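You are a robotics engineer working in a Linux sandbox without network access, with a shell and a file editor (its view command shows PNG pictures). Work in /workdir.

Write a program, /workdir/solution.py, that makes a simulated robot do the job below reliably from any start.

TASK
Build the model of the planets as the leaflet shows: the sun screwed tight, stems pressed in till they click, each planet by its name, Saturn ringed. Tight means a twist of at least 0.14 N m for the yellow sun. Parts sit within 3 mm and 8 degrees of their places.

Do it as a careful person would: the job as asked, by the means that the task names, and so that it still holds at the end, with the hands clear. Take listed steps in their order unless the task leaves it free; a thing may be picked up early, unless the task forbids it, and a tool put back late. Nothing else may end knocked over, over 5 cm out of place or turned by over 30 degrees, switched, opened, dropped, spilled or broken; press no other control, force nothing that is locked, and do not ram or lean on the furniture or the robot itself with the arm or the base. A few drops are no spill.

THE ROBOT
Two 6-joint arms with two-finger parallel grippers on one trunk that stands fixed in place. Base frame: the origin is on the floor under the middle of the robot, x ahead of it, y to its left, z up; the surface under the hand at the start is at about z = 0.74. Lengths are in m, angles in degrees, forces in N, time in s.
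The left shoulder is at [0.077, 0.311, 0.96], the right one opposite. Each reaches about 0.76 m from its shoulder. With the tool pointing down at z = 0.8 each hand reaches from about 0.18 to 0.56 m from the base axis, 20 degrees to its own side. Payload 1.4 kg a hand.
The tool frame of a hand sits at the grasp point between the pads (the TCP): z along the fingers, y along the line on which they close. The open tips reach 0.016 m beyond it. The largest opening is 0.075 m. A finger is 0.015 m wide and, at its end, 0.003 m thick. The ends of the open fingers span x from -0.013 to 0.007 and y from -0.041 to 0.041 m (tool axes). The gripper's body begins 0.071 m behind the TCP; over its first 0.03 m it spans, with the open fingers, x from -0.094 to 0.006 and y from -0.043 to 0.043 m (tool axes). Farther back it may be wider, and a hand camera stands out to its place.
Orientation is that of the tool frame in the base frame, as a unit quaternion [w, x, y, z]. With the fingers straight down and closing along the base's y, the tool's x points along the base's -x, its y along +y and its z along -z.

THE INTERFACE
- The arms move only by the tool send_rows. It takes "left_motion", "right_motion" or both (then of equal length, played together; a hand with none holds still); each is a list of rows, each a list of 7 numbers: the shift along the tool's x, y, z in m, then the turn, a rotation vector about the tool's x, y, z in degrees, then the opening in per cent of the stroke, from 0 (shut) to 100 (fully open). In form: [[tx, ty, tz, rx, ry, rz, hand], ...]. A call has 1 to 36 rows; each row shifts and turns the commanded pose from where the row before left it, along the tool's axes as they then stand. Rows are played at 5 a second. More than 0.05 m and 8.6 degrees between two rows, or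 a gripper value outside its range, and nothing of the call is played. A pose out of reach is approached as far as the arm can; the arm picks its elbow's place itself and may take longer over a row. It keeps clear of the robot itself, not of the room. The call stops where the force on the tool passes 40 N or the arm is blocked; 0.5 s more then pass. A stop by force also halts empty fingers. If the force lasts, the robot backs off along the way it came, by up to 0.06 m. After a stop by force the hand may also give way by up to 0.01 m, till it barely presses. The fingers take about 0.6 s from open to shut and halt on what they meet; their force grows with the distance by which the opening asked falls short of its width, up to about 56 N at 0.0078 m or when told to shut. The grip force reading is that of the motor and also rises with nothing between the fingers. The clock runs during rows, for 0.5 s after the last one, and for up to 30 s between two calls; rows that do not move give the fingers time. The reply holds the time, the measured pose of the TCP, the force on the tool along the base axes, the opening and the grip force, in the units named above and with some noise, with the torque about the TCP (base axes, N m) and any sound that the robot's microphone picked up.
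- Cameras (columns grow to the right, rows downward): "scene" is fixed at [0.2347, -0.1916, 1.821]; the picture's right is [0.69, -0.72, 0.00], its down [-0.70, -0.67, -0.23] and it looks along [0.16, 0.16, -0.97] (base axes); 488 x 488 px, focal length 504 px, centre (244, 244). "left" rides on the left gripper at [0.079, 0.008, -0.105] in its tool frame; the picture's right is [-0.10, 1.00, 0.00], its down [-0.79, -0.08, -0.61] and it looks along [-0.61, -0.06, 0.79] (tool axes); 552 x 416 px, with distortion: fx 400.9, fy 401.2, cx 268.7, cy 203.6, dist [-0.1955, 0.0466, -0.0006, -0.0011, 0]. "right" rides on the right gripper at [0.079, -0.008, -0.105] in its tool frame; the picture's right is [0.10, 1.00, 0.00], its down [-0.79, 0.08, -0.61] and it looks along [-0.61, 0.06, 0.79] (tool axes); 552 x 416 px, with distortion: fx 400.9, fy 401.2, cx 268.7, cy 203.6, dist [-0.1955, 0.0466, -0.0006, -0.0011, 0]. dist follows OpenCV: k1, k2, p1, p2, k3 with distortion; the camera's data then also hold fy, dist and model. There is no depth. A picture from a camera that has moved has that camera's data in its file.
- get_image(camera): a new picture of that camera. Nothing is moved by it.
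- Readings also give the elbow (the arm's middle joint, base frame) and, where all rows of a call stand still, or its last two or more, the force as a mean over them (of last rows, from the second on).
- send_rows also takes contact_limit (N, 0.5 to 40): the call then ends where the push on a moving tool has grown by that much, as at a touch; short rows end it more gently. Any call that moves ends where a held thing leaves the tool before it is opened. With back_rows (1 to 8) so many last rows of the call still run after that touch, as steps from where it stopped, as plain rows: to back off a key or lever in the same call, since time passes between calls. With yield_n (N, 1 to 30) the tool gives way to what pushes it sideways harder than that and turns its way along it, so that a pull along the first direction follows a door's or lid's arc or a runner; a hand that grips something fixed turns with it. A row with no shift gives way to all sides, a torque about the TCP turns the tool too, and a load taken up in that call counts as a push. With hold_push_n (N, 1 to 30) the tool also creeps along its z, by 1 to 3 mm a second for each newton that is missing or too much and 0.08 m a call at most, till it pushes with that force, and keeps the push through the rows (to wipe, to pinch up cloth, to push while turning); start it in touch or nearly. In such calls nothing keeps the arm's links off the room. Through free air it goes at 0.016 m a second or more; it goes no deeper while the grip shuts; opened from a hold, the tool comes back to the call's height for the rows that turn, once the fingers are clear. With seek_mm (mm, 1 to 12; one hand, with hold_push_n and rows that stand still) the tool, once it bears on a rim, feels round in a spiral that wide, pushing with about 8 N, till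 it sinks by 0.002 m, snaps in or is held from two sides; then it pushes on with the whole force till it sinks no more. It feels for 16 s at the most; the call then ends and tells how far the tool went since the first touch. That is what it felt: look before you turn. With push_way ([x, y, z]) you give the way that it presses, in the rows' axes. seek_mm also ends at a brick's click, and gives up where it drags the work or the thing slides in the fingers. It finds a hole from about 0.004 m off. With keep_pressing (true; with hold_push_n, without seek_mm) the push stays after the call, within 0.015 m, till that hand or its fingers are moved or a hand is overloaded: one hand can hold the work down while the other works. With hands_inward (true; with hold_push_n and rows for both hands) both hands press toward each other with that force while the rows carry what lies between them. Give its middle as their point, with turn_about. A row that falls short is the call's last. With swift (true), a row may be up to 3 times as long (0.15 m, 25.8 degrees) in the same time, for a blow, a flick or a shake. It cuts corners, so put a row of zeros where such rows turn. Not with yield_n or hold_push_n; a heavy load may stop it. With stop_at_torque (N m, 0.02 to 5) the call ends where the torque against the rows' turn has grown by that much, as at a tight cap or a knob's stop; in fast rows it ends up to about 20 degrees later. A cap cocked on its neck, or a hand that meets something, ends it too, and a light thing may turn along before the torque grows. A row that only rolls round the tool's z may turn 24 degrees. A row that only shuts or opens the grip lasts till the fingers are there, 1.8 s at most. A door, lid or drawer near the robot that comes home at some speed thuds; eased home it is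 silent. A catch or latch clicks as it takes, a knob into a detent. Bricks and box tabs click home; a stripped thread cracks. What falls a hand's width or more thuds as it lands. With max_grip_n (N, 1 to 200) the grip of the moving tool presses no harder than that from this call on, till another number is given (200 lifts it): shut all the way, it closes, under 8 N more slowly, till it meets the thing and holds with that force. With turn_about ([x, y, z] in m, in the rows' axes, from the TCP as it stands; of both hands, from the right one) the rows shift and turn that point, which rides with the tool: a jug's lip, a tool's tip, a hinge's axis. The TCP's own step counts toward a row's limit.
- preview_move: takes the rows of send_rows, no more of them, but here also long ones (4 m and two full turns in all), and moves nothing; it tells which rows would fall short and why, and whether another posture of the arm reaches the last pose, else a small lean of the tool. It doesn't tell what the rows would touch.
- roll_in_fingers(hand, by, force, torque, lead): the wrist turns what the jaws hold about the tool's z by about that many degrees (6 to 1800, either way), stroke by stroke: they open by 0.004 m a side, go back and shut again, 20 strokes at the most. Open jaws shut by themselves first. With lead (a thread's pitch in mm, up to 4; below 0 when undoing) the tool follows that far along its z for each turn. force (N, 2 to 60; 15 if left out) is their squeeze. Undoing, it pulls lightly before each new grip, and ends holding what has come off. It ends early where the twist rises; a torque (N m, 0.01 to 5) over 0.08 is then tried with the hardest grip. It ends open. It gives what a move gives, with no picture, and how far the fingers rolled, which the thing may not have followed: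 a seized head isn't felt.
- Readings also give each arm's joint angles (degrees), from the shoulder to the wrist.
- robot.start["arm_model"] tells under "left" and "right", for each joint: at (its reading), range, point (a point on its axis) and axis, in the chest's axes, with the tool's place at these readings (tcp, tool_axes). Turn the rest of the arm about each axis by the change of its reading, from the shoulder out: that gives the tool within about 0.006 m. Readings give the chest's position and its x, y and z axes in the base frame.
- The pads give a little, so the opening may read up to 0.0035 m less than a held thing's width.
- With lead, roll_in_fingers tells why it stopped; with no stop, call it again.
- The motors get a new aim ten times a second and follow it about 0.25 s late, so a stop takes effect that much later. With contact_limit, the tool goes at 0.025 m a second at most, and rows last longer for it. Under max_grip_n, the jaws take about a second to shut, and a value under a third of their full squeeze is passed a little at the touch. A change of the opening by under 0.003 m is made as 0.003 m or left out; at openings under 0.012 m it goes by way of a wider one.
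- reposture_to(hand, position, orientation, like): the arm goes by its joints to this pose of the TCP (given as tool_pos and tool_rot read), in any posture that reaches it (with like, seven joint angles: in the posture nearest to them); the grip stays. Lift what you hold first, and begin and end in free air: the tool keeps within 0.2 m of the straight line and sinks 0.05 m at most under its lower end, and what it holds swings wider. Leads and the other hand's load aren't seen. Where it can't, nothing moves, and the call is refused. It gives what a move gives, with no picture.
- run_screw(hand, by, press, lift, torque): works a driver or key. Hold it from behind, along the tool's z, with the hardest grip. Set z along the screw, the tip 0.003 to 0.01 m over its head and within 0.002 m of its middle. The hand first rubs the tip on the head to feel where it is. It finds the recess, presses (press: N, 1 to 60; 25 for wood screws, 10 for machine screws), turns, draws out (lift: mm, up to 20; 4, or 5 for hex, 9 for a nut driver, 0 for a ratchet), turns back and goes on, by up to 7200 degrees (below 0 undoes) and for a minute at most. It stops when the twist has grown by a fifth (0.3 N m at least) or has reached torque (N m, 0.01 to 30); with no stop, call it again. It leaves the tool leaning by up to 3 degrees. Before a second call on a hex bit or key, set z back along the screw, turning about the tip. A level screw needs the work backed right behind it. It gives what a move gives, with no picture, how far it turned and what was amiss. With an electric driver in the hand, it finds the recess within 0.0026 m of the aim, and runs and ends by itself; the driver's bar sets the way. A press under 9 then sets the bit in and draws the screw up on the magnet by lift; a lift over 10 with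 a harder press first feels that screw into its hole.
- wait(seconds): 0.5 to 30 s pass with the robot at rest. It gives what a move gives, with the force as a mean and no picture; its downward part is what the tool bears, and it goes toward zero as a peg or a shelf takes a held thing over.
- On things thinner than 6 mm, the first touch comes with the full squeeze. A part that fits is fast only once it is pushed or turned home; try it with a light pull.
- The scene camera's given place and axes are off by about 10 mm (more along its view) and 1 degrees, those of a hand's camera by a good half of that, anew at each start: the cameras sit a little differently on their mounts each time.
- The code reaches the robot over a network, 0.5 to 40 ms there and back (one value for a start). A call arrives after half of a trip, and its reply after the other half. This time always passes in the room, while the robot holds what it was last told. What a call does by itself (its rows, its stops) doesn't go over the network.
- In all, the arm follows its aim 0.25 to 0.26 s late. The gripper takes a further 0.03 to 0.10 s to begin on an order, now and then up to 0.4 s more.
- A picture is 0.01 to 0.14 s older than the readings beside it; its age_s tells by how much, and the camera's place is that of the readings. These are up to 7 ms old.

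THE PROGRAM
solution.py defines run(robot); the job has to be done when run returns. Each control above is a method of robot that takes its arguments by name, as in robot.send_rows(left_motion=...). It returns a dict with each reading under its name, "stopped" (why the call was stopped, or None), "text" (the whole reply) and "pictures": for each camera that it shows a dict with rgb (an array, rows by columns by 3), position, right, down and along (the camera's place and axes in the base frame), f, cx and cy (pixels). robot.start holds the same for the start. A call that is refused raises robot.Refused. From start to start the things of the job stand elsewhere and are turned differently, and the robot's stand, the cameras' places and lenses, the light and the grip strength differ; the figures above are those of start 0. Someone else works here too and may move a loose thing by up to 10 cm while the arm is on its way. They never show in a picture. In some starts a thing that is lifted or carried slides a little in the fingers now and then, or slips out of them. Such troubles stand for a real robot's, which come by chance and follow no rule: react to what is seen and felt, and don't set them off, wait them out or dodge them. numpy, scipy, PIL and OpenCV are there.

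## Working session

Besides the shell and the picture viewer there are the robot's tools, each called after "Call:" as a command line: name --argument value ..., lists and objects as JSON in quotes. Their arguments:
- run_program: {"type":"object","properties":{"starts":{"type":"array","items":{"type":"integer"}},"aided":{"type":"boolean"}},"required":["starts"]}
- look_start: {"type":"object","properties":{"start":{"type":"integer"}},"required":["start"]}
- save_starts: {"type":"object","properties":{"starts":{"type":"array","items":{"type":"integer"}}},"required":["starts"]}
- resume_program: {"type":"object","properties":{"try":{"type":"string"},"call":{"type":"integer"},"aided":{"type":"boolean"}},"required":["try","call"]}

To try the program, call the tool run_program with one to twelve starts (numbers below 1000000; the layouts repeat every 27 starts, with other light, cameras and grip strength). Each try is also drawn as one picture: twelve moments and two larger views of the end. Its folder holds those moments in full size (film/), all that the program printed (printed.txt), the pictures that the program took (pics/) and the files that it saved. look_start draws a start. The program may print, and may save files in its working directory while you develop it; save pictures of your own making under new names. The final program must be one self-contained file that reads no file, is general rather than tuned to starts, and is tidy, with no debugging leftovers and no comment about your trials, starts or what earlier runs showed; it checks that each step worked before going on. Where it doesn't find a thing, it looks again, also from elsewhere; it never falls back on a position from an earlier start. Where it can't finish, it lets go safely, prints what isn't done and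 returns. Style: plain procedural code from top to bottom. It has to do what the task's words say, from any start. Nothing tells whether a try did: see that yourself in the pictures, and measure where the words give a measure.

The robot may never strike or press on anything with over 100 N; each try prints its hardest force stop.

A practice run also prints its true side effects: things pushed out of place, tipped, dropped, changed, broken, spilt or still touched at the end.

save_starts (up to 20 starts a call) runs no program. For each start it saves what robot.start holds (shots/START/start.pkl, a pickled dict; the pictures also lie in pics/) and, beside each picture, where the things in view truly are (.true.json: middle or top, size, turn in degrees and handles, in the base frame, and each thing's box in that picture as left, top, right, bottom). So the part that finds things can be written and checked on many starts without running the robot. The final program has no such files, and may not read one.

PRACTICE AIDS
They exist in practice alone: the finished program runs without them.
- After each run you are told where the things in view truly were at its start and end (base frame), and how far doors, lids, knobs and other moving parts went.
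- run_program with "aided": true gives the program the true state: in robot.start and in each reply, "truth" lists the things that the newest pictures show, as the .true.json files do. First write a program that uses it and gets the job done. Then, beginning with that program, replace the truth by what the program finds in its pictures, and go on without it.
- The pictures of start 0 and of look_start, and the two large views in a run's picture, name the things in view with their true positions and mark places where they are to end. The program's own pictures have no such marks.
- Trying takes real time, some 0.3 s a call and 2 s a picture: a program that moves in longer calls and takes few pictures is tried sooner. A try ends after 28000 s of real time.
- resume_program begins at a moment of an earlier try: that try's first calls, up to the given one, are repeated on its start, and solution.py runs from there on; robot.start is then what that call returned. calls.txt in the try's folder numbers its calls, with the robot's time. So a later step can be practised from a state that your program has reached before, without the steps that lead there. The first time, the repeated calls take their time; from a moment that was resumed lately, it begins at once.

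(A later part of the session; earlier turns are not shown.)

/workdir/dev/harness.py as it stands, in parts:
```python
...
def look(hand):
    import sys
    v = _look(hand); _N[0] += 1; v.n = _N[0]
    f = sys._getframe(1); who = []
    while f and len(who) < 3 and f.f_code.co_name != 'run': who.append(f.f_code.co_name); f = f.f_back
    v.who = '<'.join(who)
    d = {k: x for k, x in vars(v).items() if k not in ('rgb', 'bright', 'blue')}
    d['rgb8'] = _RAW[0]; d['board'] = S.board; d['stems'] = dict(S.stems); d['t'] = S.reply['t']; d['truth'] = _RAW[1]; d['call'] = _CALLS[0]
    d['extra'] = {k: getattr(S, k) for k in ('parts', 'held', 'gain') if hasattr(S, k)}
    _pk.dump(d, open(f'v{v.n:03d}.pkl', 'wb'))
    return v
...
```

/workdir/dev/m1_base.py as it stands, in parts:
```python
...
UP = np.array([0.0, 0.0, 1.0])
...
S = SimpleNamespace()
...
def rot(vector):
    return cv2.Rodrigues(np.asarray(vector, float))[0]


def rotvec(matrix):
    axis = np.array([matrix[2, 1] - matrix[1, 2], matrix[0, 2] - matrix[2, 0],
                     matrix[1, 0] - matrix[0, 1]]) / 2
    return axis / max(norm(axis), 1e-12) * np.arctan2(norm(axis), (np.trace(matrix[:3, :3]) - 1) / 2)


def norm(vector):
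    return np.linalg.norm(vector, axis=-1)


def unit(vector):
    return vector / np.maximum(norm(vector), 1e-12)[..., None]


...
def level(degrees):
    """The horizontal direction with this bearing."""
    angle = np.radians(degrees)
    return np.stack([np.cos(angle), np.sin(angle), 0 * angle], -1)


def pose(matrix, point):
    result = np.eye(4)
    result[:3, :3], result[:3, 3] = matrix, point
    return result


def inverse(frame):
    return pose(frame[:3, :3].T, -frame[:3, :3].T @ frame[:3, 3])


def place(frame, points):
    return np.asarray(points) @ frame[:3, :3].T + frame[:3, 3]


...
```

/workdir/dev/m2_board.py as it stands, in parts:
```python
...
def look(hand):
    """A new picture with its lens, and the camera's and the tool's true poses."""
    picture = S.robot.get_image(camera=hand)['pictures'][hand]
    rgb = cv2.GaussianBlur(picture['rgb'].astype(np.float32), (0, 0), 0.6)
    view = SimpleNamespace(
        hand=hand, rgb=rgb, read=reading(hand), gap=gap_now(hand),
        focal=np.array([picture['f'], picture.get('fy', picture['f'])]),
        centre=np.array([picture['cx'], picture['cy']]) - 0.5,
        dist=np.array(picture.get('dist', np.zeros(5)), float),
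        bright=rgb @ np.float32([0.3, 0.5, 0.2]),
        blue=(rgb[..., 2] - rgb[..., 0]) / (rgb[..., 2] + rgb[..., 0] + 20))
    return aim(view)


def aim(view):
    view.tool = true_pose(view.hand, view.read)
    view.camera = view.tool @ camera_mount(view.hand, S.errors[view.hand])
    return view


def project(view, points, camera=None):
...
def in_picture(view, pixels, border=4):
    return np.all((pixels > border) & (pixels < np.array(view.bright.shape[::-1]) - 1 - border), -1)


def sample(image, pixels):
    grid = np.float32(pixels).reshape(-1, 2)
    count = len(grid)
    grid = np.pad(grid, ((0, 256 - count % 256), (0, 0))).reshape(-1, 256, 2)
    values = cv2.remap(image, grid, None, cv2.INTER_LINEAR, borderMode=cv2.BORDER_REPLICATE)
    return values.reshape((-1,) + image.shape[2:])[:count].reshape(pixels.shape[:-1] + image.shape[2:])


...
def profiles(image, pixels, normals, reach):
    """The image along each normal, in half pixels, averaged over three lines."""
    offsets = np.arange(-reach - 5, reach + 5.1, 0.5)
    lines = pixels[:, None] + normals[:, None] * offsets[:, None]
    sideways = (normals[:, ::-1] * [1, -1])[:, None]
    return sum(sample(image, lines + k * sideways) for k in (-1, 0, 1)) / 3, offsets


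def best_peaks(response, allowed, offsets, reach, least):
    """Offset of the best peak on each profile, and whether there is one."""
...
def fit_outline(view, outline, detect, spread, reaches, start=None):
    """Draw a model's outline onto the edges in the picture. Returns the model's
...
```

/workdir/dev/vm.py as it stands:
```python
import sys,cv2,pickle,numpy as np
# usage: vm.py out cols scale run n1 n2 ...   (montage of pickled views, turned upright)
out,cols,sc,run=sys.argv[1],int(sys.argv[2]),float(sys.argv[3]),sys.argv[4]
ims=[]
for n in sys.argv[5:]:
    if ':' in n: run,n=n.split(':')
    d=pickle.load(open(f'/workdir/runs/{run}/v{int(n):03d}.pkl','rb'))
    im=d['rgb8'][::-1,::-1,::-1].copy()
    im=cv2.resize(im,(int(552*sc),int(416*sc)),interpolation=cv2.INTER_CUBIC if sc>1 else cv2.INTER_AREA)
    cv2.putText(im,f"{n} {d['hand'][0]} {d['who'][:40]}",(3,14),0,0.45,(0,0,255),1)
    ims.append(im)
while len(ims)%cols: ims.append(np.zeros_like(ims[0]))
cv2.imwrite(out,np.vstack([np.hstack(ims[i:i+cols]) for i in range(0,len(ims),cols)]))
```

View /workdir/tmp/a.png

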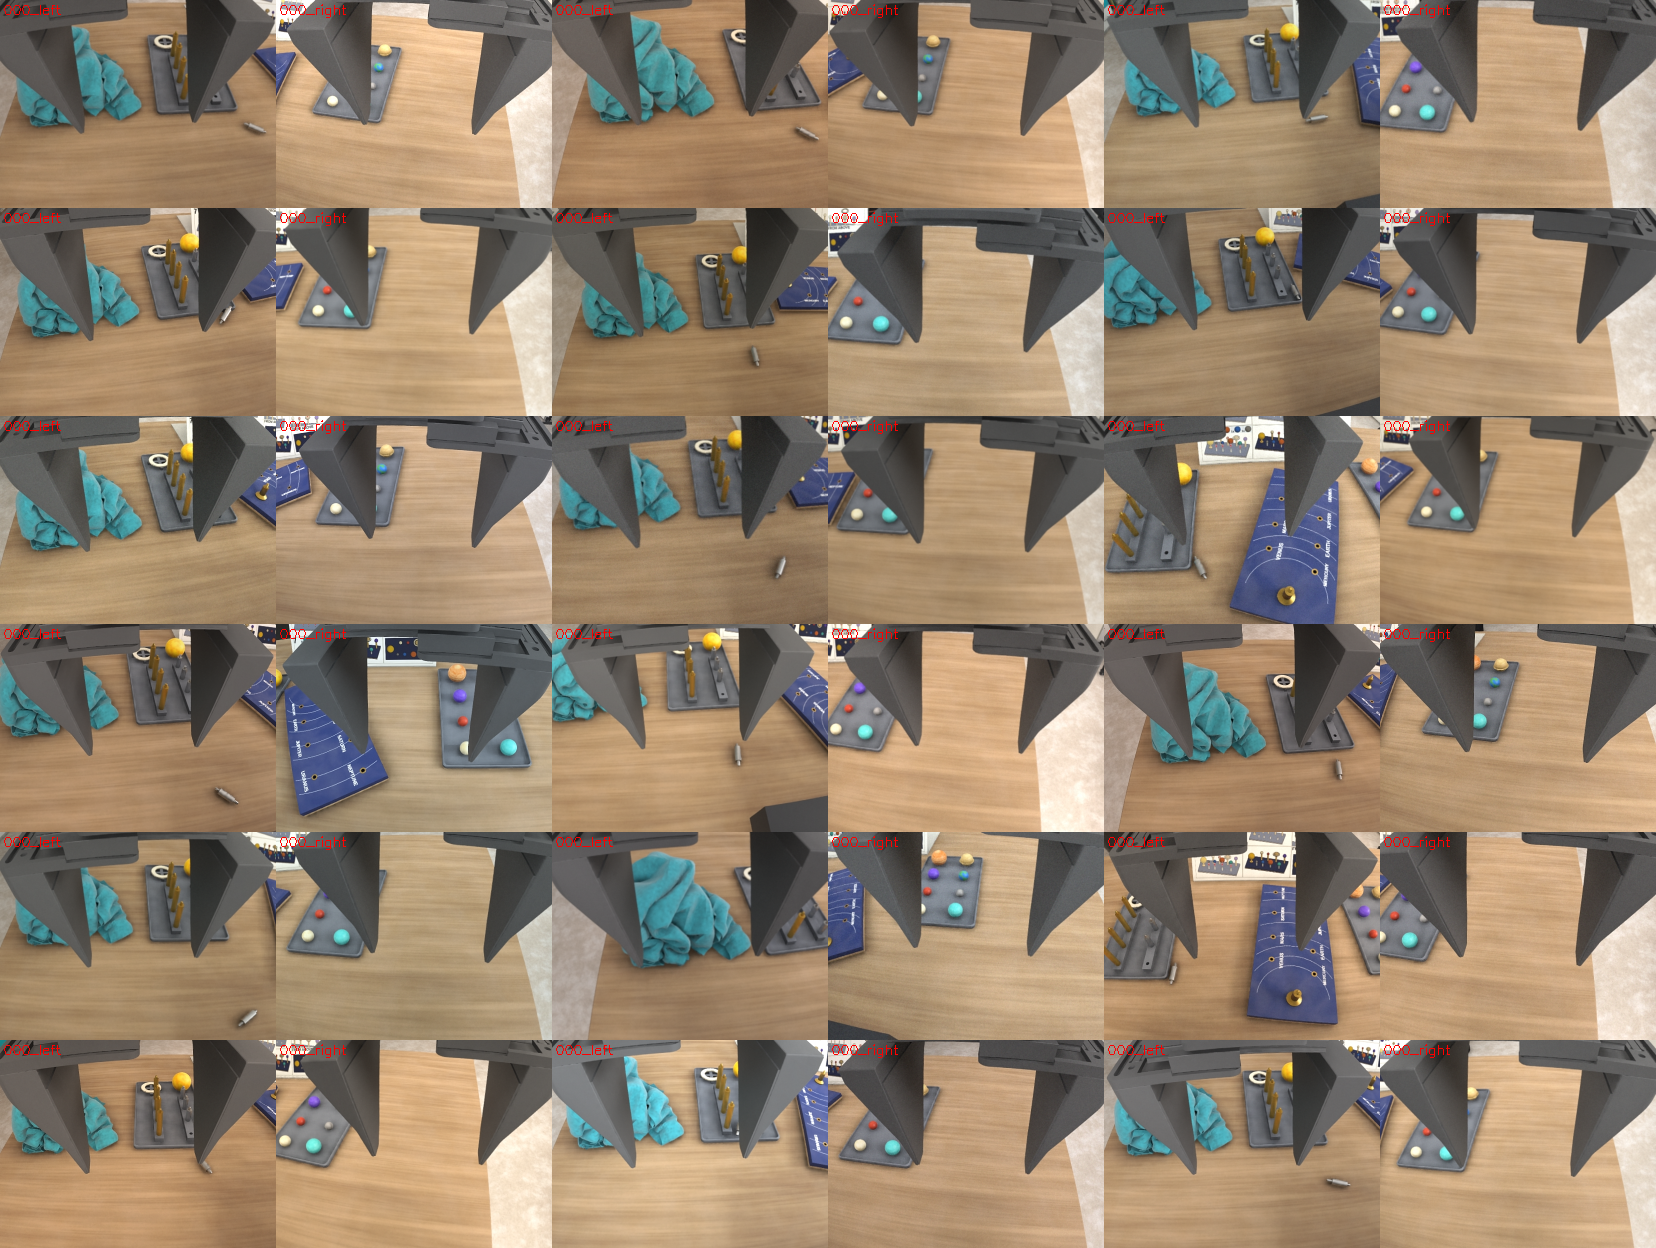

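Call:
run_program --starts '[5,16,20,26,13]'

```text
start 5: the program ran to its end; ended at 117 s after 65 calls; force stops 0; side effects: none; picture: runs/010_start5/film.png
truly, at the start (base frame, m): planet board middle [0.518, 0.134, 0.77], turned -116.0 degrees; grey planet middle [0.505, -0.2, 0.754], turned -90.0 degrees; cream planet middle [0.44, -0.12, 0.757], turned -90.0 degrees; blue planet middle [0.573, -0.2, 0.757], turned -90.0 degrees; red planet middle [0.505, -0.12, 0.755], turned -90.0 degrees; orange planet middle [0.645, -0.12, 0.766], turned -90.0 degrees; planet ring middle [0.632, 0.46, 0.755], turned -90.0 degrees; beige planet middle [0.645, -0.2, 0.762], turned -90.0 degrees; teal planet middle [0.44, -0.2, 0.76], turned -90.0 degrees; purple planet middle [0.573, -0.12, 0.759], turned -90.0 degrees; short silver stem middle [0.435, 0.346, 0.751], turned 94.0 degrees; long gold stem middle [0.435, 0.45, 0.786], turned -90.0 degrees; short silver stem middle [0.48, 0.38, 0.771], turned -90.0 degrees; long gold stem middle [0.48, 0.45, 0.786], turned -90.0 degrees; short silver stem middle [0.525, 0.38, 0.771], turned -90.0 degrees; long gold stem middle [0.525, 0.45, 0.786], turned -90.0 degrees
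truly, at the end (base frame, m): planet board middle [0.518, 0.134, 0.77], turned -116.0 degrees; grey planet middle [0.505, -0.2, 0.754], turned -90.0 degrees; cream planet middle [0.44, -0.12, 0.757], turned -90.0 degrees; blue planet middle [0.573, -0.2, 0.757], turned -90.0 degrees; red planet middle [0.505, -0.12, 0.755], turned -90.0 degrees; orange planet middle [0.645, -0.12, 0.766], turned -90.0 degrees; planet ring middle [0.632, 0.46, 0.755], turned -90.0 degrees; beige planet middle [0.645, -0.2, 0.762], turned -90.0 degrees; teal planet middle [0.44, -0.2, 0.76], turned -90.0 degrees; purple planet middle [0.573, -0.12, 0.759], turned -90.0 degrees; short silver stem middle [0.435, 0.346, 0.751], turned 94.0 degrees; long gold stem middle [0.435, 0.45, 0.786], turned -90.0 degrees; short silver stem middle [0.48, 0.38, 0.771], turned -90.0 degrees; long gold stem middle [0.48, 0.45, 0.786], turned -90.0 degrees; short silver stem middle [0.525, 0.38, 0.771], turned -90.0 degrees; long gold stem middle [0.525, 0.45, 0.786], turned -90.0 degrees
left 8 8 [ 0.  -0.2  0.7  1.6 -0.5  3.5] [ 0.  -0.  -3.7] [ 6.  -6.   4.6] [0.508  0.1382 0.758 ] -115.0 25
right 16 16 [ 0.4 -0.8  1.4 -0.9 -1.3 -1.5] [-0.9  0.4 -4.9] [ 2.3  2.5 -0.5] [0.5109 0.1417 0.758 ] -114.7 69
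checkpoint cal call 65 t 117.0

start 16: the program ran to its end; ended at 115 s after 60 calls; force stops 0; side effects: none; picture: runs/010_start16/film.png
truly, at the start (base frame, m): planet board middle [0.48, 0.123, 0.77], turned 165.0 degrees; grey planet middle [0.505, -0.25, 0.754], turned -90.0 degrees; cream planet middle [0.44, -0.17, 0.757], turned -90.0 degrees; blue planet middle [0.573, -0.25, 0.757], turned -90.0 degrees; red planet middle [0.505, -0.17, 0.755], turned -90.0 degrees; orange planet middle [0.645, -0.17, 0.766], turned -90.0 degrees; planet ring middle [0.632, 0.41, 0.755], turned -90.0 degrees; beige planet middle [0.645, -0.25, 0.762], turned -90.0 degrees; teal planet middle [0.44, -0.25, 0.76], turned -90.0 degrees; purple planet middle [0.573, -0.17, 0.759], turned -90.0 degrees; short silver stem middle [0.438, 0.371, 0.751], turned 120.0 degrees; long gold stem middle [0.435, 0.4, 0.786], turned -90.0 degrees; short silver stem middle [0.48, 0.33, 0.771], turned -90.0 degrees; long gold stem middle [0.48, 0.4, 0.786], turned -90.0 degrees; short silver stem middle [0.525, 0.33, 0.771], turned -90.0 degrees; long gold stem middle [0.525, 0.4, 0.786], turned -90.0 degrees
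truly, at the end (base frame, m): planet board middle [0.48, 0.123, 0.77], turned 165.0 degrees; grey planet middle [0.505, -0.25, 0.754], turned -90.0 degrees; cream planet middle [0.44, -0.17, 0.757], turned -90.0 degrees; blue planet middle [0.573, -0.25, 0.757], turned -90.0 degrees; red planet middle [0.505, -0.17, 0.755], turned -90.0 degrees; orange planet middle [0.645, -0.17, 0.766], turned -90.0 degrees; planet ring middle [0.632, 0.41, 0.755], turned -90.0 degrees; beige planet middle [0.645, -0.25, 0.762], turned -90.0 degrees; teal planet middle [0.44, -0.25, 0.76], turned -90.0 degrees; purple planet middle [0.573, -0.17, 0.759], turned -90.0 degrees; short silver stem middle [0.438, 0.371, 0.751], turned 120.0 degrees; long gold stem middle [0.435, 0.4, 0.786], turned -90.0 degrees; short silver stem middle [0.48, 0.33, 0.771], turned -90.0 degrees; long gold stem middle [0.48, 0.4, 0.786], turned -90.0 degrees; short silver stem middle [0.525, 0.33, 0.771], turned -90.0 degrees; long gold stem middle [0.525, 0.4, 0.786], turned -90.0 degrees
left 8 8 [-0.   0.   1.2  1.1  0.1 -3.5] [ 0. -0. -1.] [-1.6 -7.1  0.7] [0.4657 0.1229 0.758 ] 165.6 26
right 16 16 [ 0.7 -1.2  0.5 -1.6 -2.2 -2. ] [-2.2 -0.6 -8.3] [0.7 1.5 1.6] [0.4739 0.1326 0.758 ] 166.8 68
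checkpoint cal call 60 t 115.0

start 20: the program ran to its end; ended at 117 s after 62 calls; force stops 0; side effects: none; picture: runs/010_start20/film.png
truly, at the start (base frame, m): planet board middle [0.453, 0.096, 0.77], turned -1.0 degrees; grey planet middle [0.495, -0.272, 0.754], turned -87.0 degrees; cream planet middle [0.425, -0.196, 0.757], turned -87.0 degrees; blue planet middle [0.563, -0.268, 0.757], turned -87.0 degrees; red planet middle [0.49, -0.192, 0.755], turned -87.0 degrees; orange planet middle [0.63, -0.184, 0.766], turned -87.0 degrees; planet ring middle [0.636, 0.399, 0.755], turned -91.0 degrees; beige planet middle [0.635, -0.264, 0.762], turned -87.0 degrees; teal planet middle [0.43, -0.276, 0.76], turned -87.0 degrees; purple planet middle [0.558, -0.188, 0.759], turned -87.0 degrees; short silver stem middle [0.397, 0.361, 0.746], turned -79.0 degrees; long gold stem middle [0.439, 0.393, 0.786], turned -91.0 degrees; short silver stem middle [0.482, 0.322, 0.771], turned -91.0 degrees; long gold stem middle [0.484, 0.392, 0.786], turned -91.0 degrees; short silver stem middle [0.527, 0.321, 0.771], turned -91.0 degrees; long gold stem middle [0.529, 0.391, 0.786], turned -91.0 degrees
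truly, at the end (base frame, m): planet board middle [0.453, 0.096, 0.77], turned -1.0 degrees; grey planet middle [0.495, -0.272, 0.754], turned -87.0 degrees; cream planet middle [0.425, -0.196, 0.757], turned -87.0 degrees; blue planet middle [0.563, -0.268, 0.757], turned -87.0 degrees; red planet middle [0.49, -0.192, 0.755], turned -87.0 degrees; orange planet middle [0.63, -0.184, 0.766], turned -87.0 degrees; planet ring middle [0.636, 0.399, 0.755], turned -91.0 degrees; beige planet middle [0.635, -0.264, 0.762], turned -87.0 degrees; teal planet middle [0.43, -0.276, 0.76], turned -87.0 degrees; purple planet middle [0.558, -0.188, 0.759], turned -87.0 degrees; short silver stem middle [0.397, 0.361, 0.746], turned -79.0 degrees; long gold stem middle [0.439, 0.393, 0.786], turned -91.0 degrees; short silver stem middle [0.482, 0.322, 0.771], turned -91.0 degrees; long gold stem middle [0.484, 0.392, 0.786], turned -91.0 degrees; short silver stem middle [0.527, 0.321, 0.771], turned -91.0 degrees; long gold stem middle [0.529, 0.391, 0.786], turned -91.0 degrees
left 8 8 [ 0.   0.   0.8 -0.1  0.5 -0.3] [ 0.  -0.  -0.7] [ 3.  -0.6 -5.6] [0.448  0.0935 0.758 ] -1.5 25
right 16 16 [-0.3 -0.7  1.  -0.1 -0.6  0.3] [ 0.2 -0.6 -5.2] [ 3.1 -0.7 -1.7] [0.4497 0.0953 0.758 ] -1.4 67
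checkpoint cal call 62 t 116.8

start 26: the program ran to its end; ended at 114 s after 62 calls; force stops 0; side effects: none; picture: runs/010_start26/film.png
truly, at the start (base frame, m): planet board middle [0.446, 0.193, 0.77], turned 151.0 degrees; grey planet middle [0.497, -0.165, 0.754], turned -92.0 degrees; cream planet middle [0.435, -0.083, 0.757], turned -92.0 degrees; red planet middle [0.5, -0.085, 0.755], turned -92.0 degrees; orange planet middle [0.64, -0.09, 0.766], turned -92.0 degrees; planet ring middle [0.632, 0.51, 0.755], turned -90.0 degrees; beige planet middle [0.637, -0.17, 0.762], turned -92.0 degrees; teal planet middle [0.432, -0.163, 0.76], turned -92.0 degrees; purple planet middle [0.568, -0.088, 0.759], turned -92.0 degrees; short silver stem middle [0.403, 0.375, 0.746], turned 124.0 degrees; long gold stem middle [0.435, 0.5, 0.786], turned -90.0 degrees; short silver stem middle [0.48, 0.43, 0.771], turned -90.0 degrees; long gold stem middle [0.48, 0.5, 0.786], turned -90.0 degrees; short silver stem middle [0.525, 0.43, 0.771], turned -90.0 degrees; long gold stem middle [0.525, 0.5, 0.786], turned -90.0 degrees; short silver stem middle [0.57, 0.43, 0.771], turned -90.0 degrees
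truly, at the end (base frame, m): planet board middle [0.446, 0.193, 0.77], turned 151.0 degrees; grey planet middle [0.497, -0.165, 0.754], turned -92.0 degrees; cream planet middle [0.435, -0.083, 0.757], turned -92.0 degrees; blue planet middle [0.565, -0.168, 0.757], turned -92.0 degrees; red planet middle [0.5, -0.085, 0.755], turned -92.0 degrees; orange planet middle [0.64, -0.09, 0.766], turned -92.0 degrees; planet ring middle [0.632, 0.51, 0.755], turned -90.0 degrees; beige planet middle [0.637, -0.17, 0.762], turned -92.0 degrees; teal planet middle [0.432, -0.163, 0.76], turned -92.0 degrees; purple planet middle [0.568, -0.088, 0.759], turned -92.0 degrees; short silver stem middle [0.403, 0.375, 0.746], turned 124.0 degrees; long gold stem middle [0.435, 0.5, 0.786], turned -90.0 degrees; short silver stem middle [0.48, 0.43, 0.771], turned -90.0 degrees; long gold stem middle [0.48, 0.5, 0.786], turned -90.0 degrees; short silver stem middle [0.525, 0.43, 0.771], turned -90.0 degrees; long gold stem middle [0.525, 0.5, 0.786], turned -90.0 degrees
left 8 8 [ 0.   0.2  1.1 -0.9  0.3  2.8] [ 0.   0.  -0.6] [-2.9  1.2 -2.6] [0.4435 0.1921 0.758 ] 150.5 26
right 16 16 [-0.4 -0.3  0.4  0.7  0.3  1.8] [ 0.4  1.1 -5.8] [-0.5  1.4 -3.4] [0.4446 0.191  0.758 ] 150.4 68
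checkpoint cal call 62 t 114.5

start 13: the program ran to its end; ended at 115 s after 66 calls; force stops 0; side effects: none; picture: runs/010_start13/film.png
truly, at the start (base frame, m): planet board middle [0.441, -0.134, 0.77], turned 26.0 degrees; grey planet middle [0.505, -0.45, 0.754], turned -90.0 degrees; cream planet middle [0.44, -0.37, 0.757], turned -90.0 degrees; blue planet middle [0.573, -0.45, 0.757], turned -90.0 degrees; red planet middle [0.505, -0.37, 0.755], turned -90.0 degrees; orange planet middle [0.645, -0.37, 0.766], turned -90.0 degrees; planet ring middle [0.632, 0.228, 0.755], turned -88.0 degrees; beige planet middle [0.645, -0.45, 0.762], turned -90.0 degrees; teal planet middle [0.44, -0.45, 0.76], turned -90.0 degrees; purple planet middle [0.573, -0.37, 0.759], turned -90.0 degrees; short silver stem middle [0.438, 0.139, 0.771], turned -88.0 degrees; long gold stem middle [0.435, 0.209, 0.786], turned -88.0 degrees; short silver stem middle [0.483, 0.141, 0.771], turned -88.0 degrees; long gold stem middle [0.48, 0.211, 0.786], turned -88.0 degrees; short silver stem middle [0.528, 0.143, 0.771], turned -88.0 degrees; long gold stem middle [0.525, 0.213, 0.786], turned -88.0 degrees
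truly, at the end (base frame, m): planet board middle [0.441, -0.134, 0.77], turned 26.0 degrees; grey planet middle [0.505, -0.45, 0.754], turned -90.0 degrees; cream planet middle [0.44, -0.37, 0.757], turned -90.0 degrees; blue planet middle [0.573, -0.45, 0.757], turned -90.0 degrees; red planet middle [0.505, -0.37, 0.755], turned -90.0 degrees; orange planet middle [0.645, -0.37, 0.766], turned -90.0 degrees; planet ring middle [0.632, 0.228, 0.755], turned -88.0 degrees; beige planet middle [0.645, -0.45, 0.762], turned -90.0 degrees; teal planet middle [0.44, -0.45, 0.76], turned -90.0 degrees; purple planet middle [0.573, -0.37, 0.759], turned -90.0 degrees; short silver stem middle [0.438, 0.139, 0.771], turned -88.0 degrees; long gold stem middle [0.435, 0.209, 0.786], turned -88.0 degrees; short silver stem middle [0.483, 0.141, 0.771], turned -88.0 degrees; long gold stem middle [0.48, 0.211, 0.786], turned -88.0 degrees; short silver stem middle [0.528, 0.143, 0.771], turned -88.0 degrees; long gold stem middle [0.525, 0.213, 0.786], turned -88.0 degrees
left 8 8 [ 0.   0.3  0.3  1.4 -1.5 -1.9] [ 0.   0.  -4.6] [4.5 0.2 9.4] [ 0.4388 -0.1341  0.758 ] 26.4 26
right 16 16 [-0.2  0.   1.2 -0.4 -0.7 -1.3] [ 0.3 -1.4  0.5] [ 1.8 -6.5  6.7] [ 0.4375 -0.1347  0.758 ] 26.2 69
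checkpoint cal call 66 t 115.2
```

```bash
cd /workdir; python3 dev/vm.py tmp/a.png 3 1 010_start5 12 15 010_start16:12 15 010_start20:12 010_start26:12 009_start14:12 010_start13:12 010_start13:14
```

```text
(no output)
```

View /workdir/tmp/a.png

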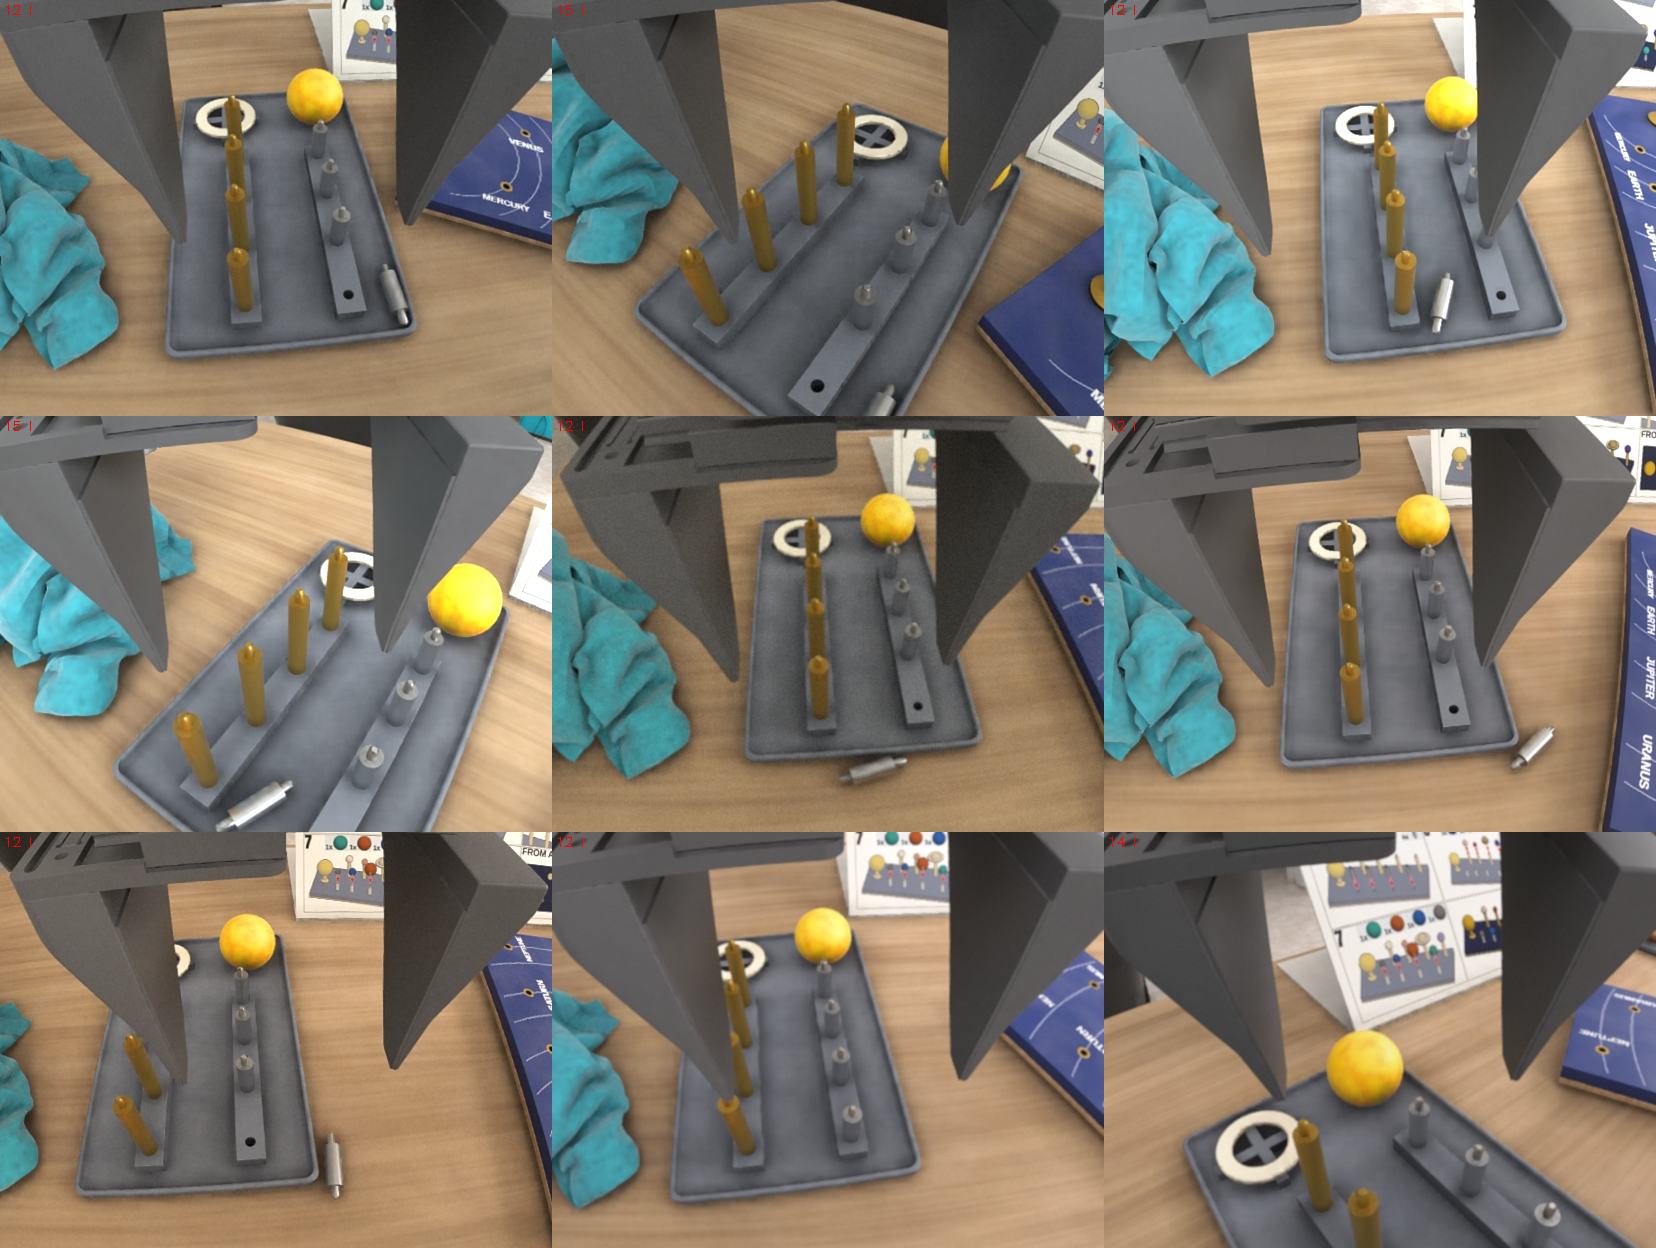

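```bash
cd /workdir; cat > dev/crop.py <<'EOF'
import sys,cv2,pickle,numpy as np
# usage: crop.py out cols size zoom run:n:x:y ...  (x,y in the upright picture)
out,cols,size,z=sys.argv[1],int(sys.argv[2]),int(sys.argv[3]),float(sys.argv[4])
ims=[]
for a in sys.argv[5:]:
    run,n,x,y=a.split(':')
    im=pickle.load(open(f'/workdir/runs/{run}/v{int(n):03d}.pkl','rb'))['rgb8'][::-1,::-1,::-1].copy()
    im=cv2.getRectSubPix(im,(size,size),(float(x),float(y)))
    ims.append(cv2.resize(im,None,fx=z,fy=z,interpolation=cv2.INTER_CUBIC))
while len(ims)%cols: ims.append(np.zeros_like(ims[0]))
cv2.imwrite(out,np.vstack([np.hstack(ims[i:i+cols]) for i in range(0,len(ims),cols)]))
EOF
python3 dev/crop.py tmp/a.png 4 100 4 009_start3:29:411:270 009_start3:14:198:274 010_start16:15:258:390 010_start16:15:370:350 010_start16:15:190:340 010_start16:15:462:183 009_start3:14:530:235 010_start5:15:266:385
```

```text
(no output)
```

View /workdir/tmp/a.png

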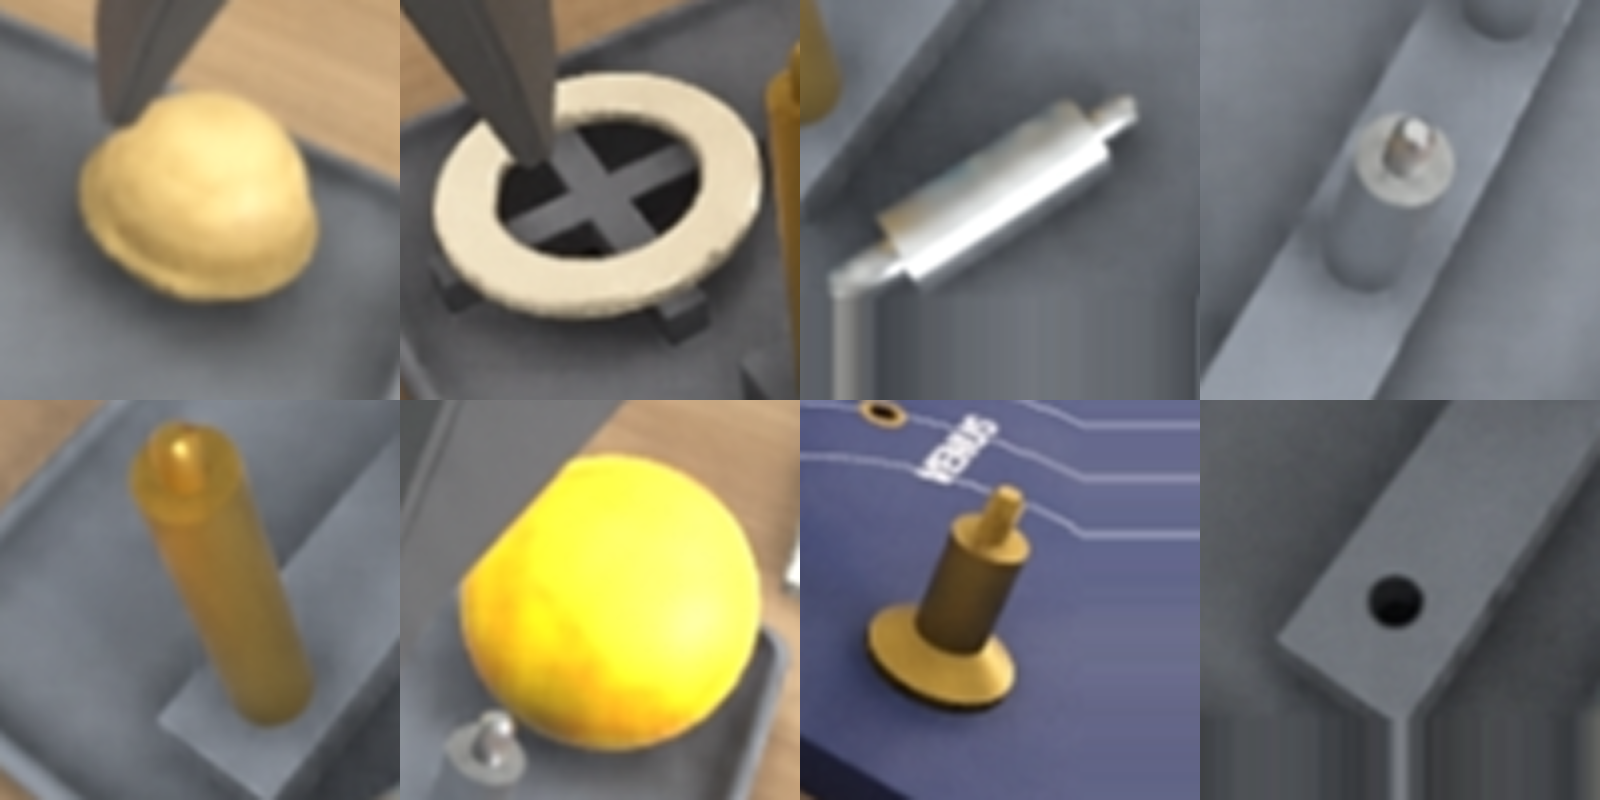

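```bash
cd /workdir/dev
cat > m3_parts.py <<'EOF'
# ------------------------------------------------------------------- the hand

def loft(levels, spacing):
    """Points on a solid with these rectangular sections (z, x from, x to, y from, y to)."""
    levels, points = np.array(levels), []
    for z in np.arange(levels[0, 0], levels[-1, 0] - 1e-6, -spacing):
        x0, x1, y0, y1 = [np.interp(-z, -levels[:, 0], column) for column in levels.T[1:]]
        x, y = np.meshgrid(np.linspace(x0, x1, 2 + int((x1 - x0) / spacing)),
                           np.linspace(y0, y1, 2 + int((y1 - y0) / spacing)))
        skin = (x == x0) | (x == x1) | (y == y0) | (y == y1) | (z == levels[0, 0])
        points.append(np.c_[x[skin], y[skin], np.full(skin.sum(), z)])
    return np.vstack(points)


FINGER = loft([(0.016, -0.010, 0.005, 0, 0.003), (0.0, -0.027, 0.006, 0, 0.007),
               (-0.06, -0.094, 0.006, 0, 0.027), (-0.072, -0.094, 0.006, 0, 0.03)], 0.004)
BODY = loft([(-0.071, -0.094, 0.006, -0.06, 0.06), (-0.101, -0.094, 0.006, -0.06, 0.06),
             (-0.19, -0.08, 0.0, -0.035, 0.035)], 0.008)
CAMERA = loft([(-0.099, 0.081, 0.097, -0.03, 0.03), (-0.109, 0.069, 0.107, -0.03, 0.03),
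               (-0.129, 0.0, 0.107, -0.03, 0.03), (-0.139, 0.0, 0.097, -0.03, 0.03)], 0.005)


def fingers(gap):
    return [(FINGER + [0, gap / 2, 0]) * [1, side, 1] for side in (-1, 1)]


def unhidden(view, depth=1.0):
    """Where in the picture the hand hides nothing that lies this far from the camera."""
    mask = np.ones(view.bright.shape, np.uint8)
    for solid in fingers(view.gap) + [BODY[BODY[:, 2] > -0.102]]:
        points = place(view.tool, solid)
        local = place(inverse(view.camera), points)
        near = (local[:, 2] > 0.01) & (norm(local) < depth) & (norm(local[:, :2]) < 1.4 * local[:, 2])
        if near.any():
            hull = cv2.convexHull(np.int32(project(view, points[near]).round()))
            cv2.fillConvexPoly(mask, hull, 0)
            cv2.polylines(mask, [hull], True, 0, 7)
    return mask


# ------------------------------------------------------------------ the parts

def shape_of(ball=0.0, bottom=None, tubes=(), bore=0.0):
    """A body of revolution: a ball with a flat bottom, and tubes (z from, z to, radius)."""
    return SimpleNamespace(
        ball=ball, tubes=tubes, bore=bore,
        bottom=min(tube[0] for tube in tubes) if bottom is None else bottom,
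        top=max([ball] + [tube[1] for tube in tubes]),
        radius=max([ball] + [tube[2] for tube in tubes]))


def stem_shape(length):
    return shape_of(tubes=[(-0.010, 0, 0.003), (0, length, 0.006), (length, length + 0.008, 0.0025)])


def inside(shape, points):
    radius, z = norm(points[..., :2]), points[..., 2]
    result = (norm(points) < shape.ball) & (z > shape.bottom)
    for low, high, outer in shape.tubes:
        result |= (z > low) & (z < high) & (radius < outer) & (radius >= shape.bore)
    return result


def contours(shape, eye, count):
    """Points, tangents and outward directions of a shape's contours and rims, as seen
    from each `eye` in its own frame, hidden ones included."""
    facing = np.degrees(np.arctan2(eye[..., 1], eye[..., 0]))[..., None]
    around, lines = (np.arange(count) + 0.5) * 360 / count, []
    if shape.ball:
        toward, across = unit(eye)[..., None, :], level(facing + 90)
        sine = shape.ball / norm(eye)[..., None, None]
        cos, sin = level(around)[:, :1], level(around)[:, 1:2]
        upward = np.cross(toward, across)
        outward = toward * sine + np.sqrt(1 - sine ** 2) * (across * cos + upward * sin)
        lines.append((shape.ball * outward, upward * cos - across * sin, outward))
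    for low, high, outer in shape.tubes:
        angles = facing + around[::2 if outer < 0.004 else 1]
        for z in {low, high}:
            lines.append((outer * level(angles) + z * UP, level(angles + 90), level(angles)))
            if shape.bore:
                lines.append((shape.bore * level(angles) + z * UP, level(angles + 90), -level(angles)))
        steps = np.arange(low + 0.001, high - 0.0005, 0.05 / count)[:, None]
        graze = np.degrees(np.arccos(np.minimum(outer / norm(eye[..., :2]), 1)))[..., None]
        for side in (-1, 1):
            outward = level(facing + side * graze) + 0 * steps
            lines.append((outer * outward + steps * UP, UP + 0 * outward, outward))
    return [np.concatenate(column, -2) for column in zip(*lines)]


def seen_contours(view, part, frame):
    """Those of a part's contours that neither it nor the hand hides."""
    eye = place(inverse(frame), view.camera[:3, 3])
    points, tangents, outward = contours(part.shape, eye, 48 if part.shape.radius > 0.007 else 24)
    rays = (points + 0.0002 * outward)[:, None] + unit(eye - points)[:, None] * np.arange(0.001, 0.06, 0.001)[:, None]
    shown = ~inside(part.shape, rays).any(1) & (points[:, 2] >= max(part.shape.bottom, part.sunk) - 1e-6)
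    pixels = project(view, place(frame, points))
    clear = (sample(unhidden(view, norm(eye) - 0.004), pixels) > 0) & in_picture(view, pixels)
    return [line[shown & clear] for line in (points, tangents, outward)], clear[shown].mean()


def colour_edges(view):
    """A detector for fit_outline that takes any step in colour."""
    def detect(x, pixels, normals, reach):
        rgb, offsets = profiles(view.root, pixels, normals, reach)
        step = norm(ndimage.gaussian_filter1d(rgb, 1.6, axis=1, order=1))
        return best_peaks(step, True, offsets, reach, 0.06)
    return detect


def fit_part(view, part, frame, doubt, reaches=(6, 4, 3, 2)):
    """Draw a part onto the picture. Returns its pose, the pose's covariance, the share
    of its contours that lie on edges, and the share of them that is in sight."""
    (points, tangents, outward), in_sight = seen_contours(view, part, frame)
    if len(points) < 12:
        return frame, doubt, 0.0, in_sight
    root = np.linalg.cholesky(doubt + 1e-12 * np.eye(6))

    def moved(x):
        change = root @ x[:6]
        return pose(rot(change[:3]) @ frame[:3, :3], frame[:3, 3] + change[3:])

    def outline(x):
        now = moved(x)
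        return place(now, points + 0.0002 * x[6] * outward), tangents @ now[:3, :3].T

    x, covariance, agrees = fit_outline(view, outline, colour_edges(view), np.ones(7), reaches)
    return moved(x), root @ covariance[:6, :6] @ root.T, agrees.mean(), in_sight


def spread_of(turn, shift):
    return np.diag(np.r_[np.broadcast_to(turn, 3), np.broadcast_to(shift, 3)] ** 2)

EOF
python3 - <<'EOF'
import re
s=open('/workdir/dev/m2_board.py').read()
s=s.replace("hand=hand, rgb=rgb, read","hand=hand, rgb=rgb, root=np.sqrt(rgb + 10), read")
open('/workdir/dev/m2_board.py','w').write(s)
s=open('/workdir/dev/harness.py').read()
s=s.replace("('rgb', 'bright', 'blue')","('rgb', 'bright', 'blue', 'root', 'tint')")
open('/workdir/dev/harness.py','w').write(s)
EOF
cat > off.py <<'EOF'
# offline helper: exec all modules, load views
import glob,pickle,json,os,sys,time
for f in sorted(glob.glob('/workdir/dev/m[1-9]*.py')): exec(compile(open(f).read(),f,'exec'))
np.set_printoptions(precision=4,suppress=True,linewidth=200)
class _Fake:
    def get_image(s,camera): return {'pictures':{camera:s.p}}
def load_ck(run,name='cal'):
    d,c,n=pickle.load(open(f'/workdir/runs/{run}/ck_{name}.pkl','rb')); vars(S).update(d)
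def load(run,n,reaim=True):
    d=pickle.load(open(f'/workdir/runs/{run}/v{n:03d}.pkl','rb'))
    S.robot=_Fake(); S.robot.p=dict(rgb=d['rgb8'],f=d['focal'][0],fy=d['focal'][1],cx=d['centre'][0]+.5,cy=d['centre'][1]+.5,dist=d['dist'])
    h=d['hand']; old=getattr(S,'reply',None)
    v=rotvec(d['read'][:3,:3]) if np.trace(d['read'][:3,:3])>-0.99 else cv2.Rodrigues(d['read'][:3,:3])[0].ravel(); a=norm(v)
    S.reply={h+'_tool_rot':[np.cos(a/2),*(np.sin(a/2)*v/a)],h+'_tool_pos':d['read'][:3,3],h+'_finger_gap':d['gap']}
    view=look(h); view.read=d['read']
    if reaim: aim(view)
    else: view.tool,view.camera=d['tool'],d['camera']
    view.d=d; view.n=n
    return view
def count(run): return len(glob.glob(f'/workdir/runs/{run}/v*.pkl'))
def canvas(view,z=2): return cv2.resize(view.d['rgb8'][...,::-1].copy(),None,fx=z,fy=z,interpolation=cv2.INTER_CUBIC)
def dots(im,view,pts,col=(0,0,255),z=2,r=1):
    for p in project(view,np.asarray(pts).reshape(-1,3)): cv2.circle(im,tuple(int(v) for v in ((p+.5)*z-.5)*16),r*12,col,-1,cv2.LINE_AA,4)
def sheet(ims,cols,path='/workdir/tmp/a.png',flip=True):
    ims=[i[::-1,::-1] if flip else i for i in ims]
    while len(ims)%cols: ims.append(np.zeros_like(ims[0]))
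    cv2.imwrite(path,np.vstack([np.hstack(ims[i:i+cols]) for i in range(0,len(ims),cols)]))
def truth(start):
    th={}
    for f in glob.glob(f'/workdir/shots/{start%27}/pics/*.true.json'):
        for t in json.load(open(f))['things']: th[(t['name'],tuple(t['centre']))]=t
    return list(th.values())
RUNS=['009_start3','009_start14','010_start5','010_start16','010_start20','010_start26','010_start13']
EOF
cat > /tmp/t1.py <<'EOF'
exec(open('/workdir/dev/off.py').read())
ims=[]
for run in RUNS[:1]+RUNS[3:5]:
    load_ck(run)
    for n in (12,count(run)-2):
        v=load(run,n); im=canvas(v,1); m=unhidden(v)
        im[m==0]=(im[m==0]*0.6+np.array([0,0,100])).astype(np.uint8); ims.append(im)
sheet(ims,3)
EOF
python3 /tmp/t1.py
```

```text
(no output)
```

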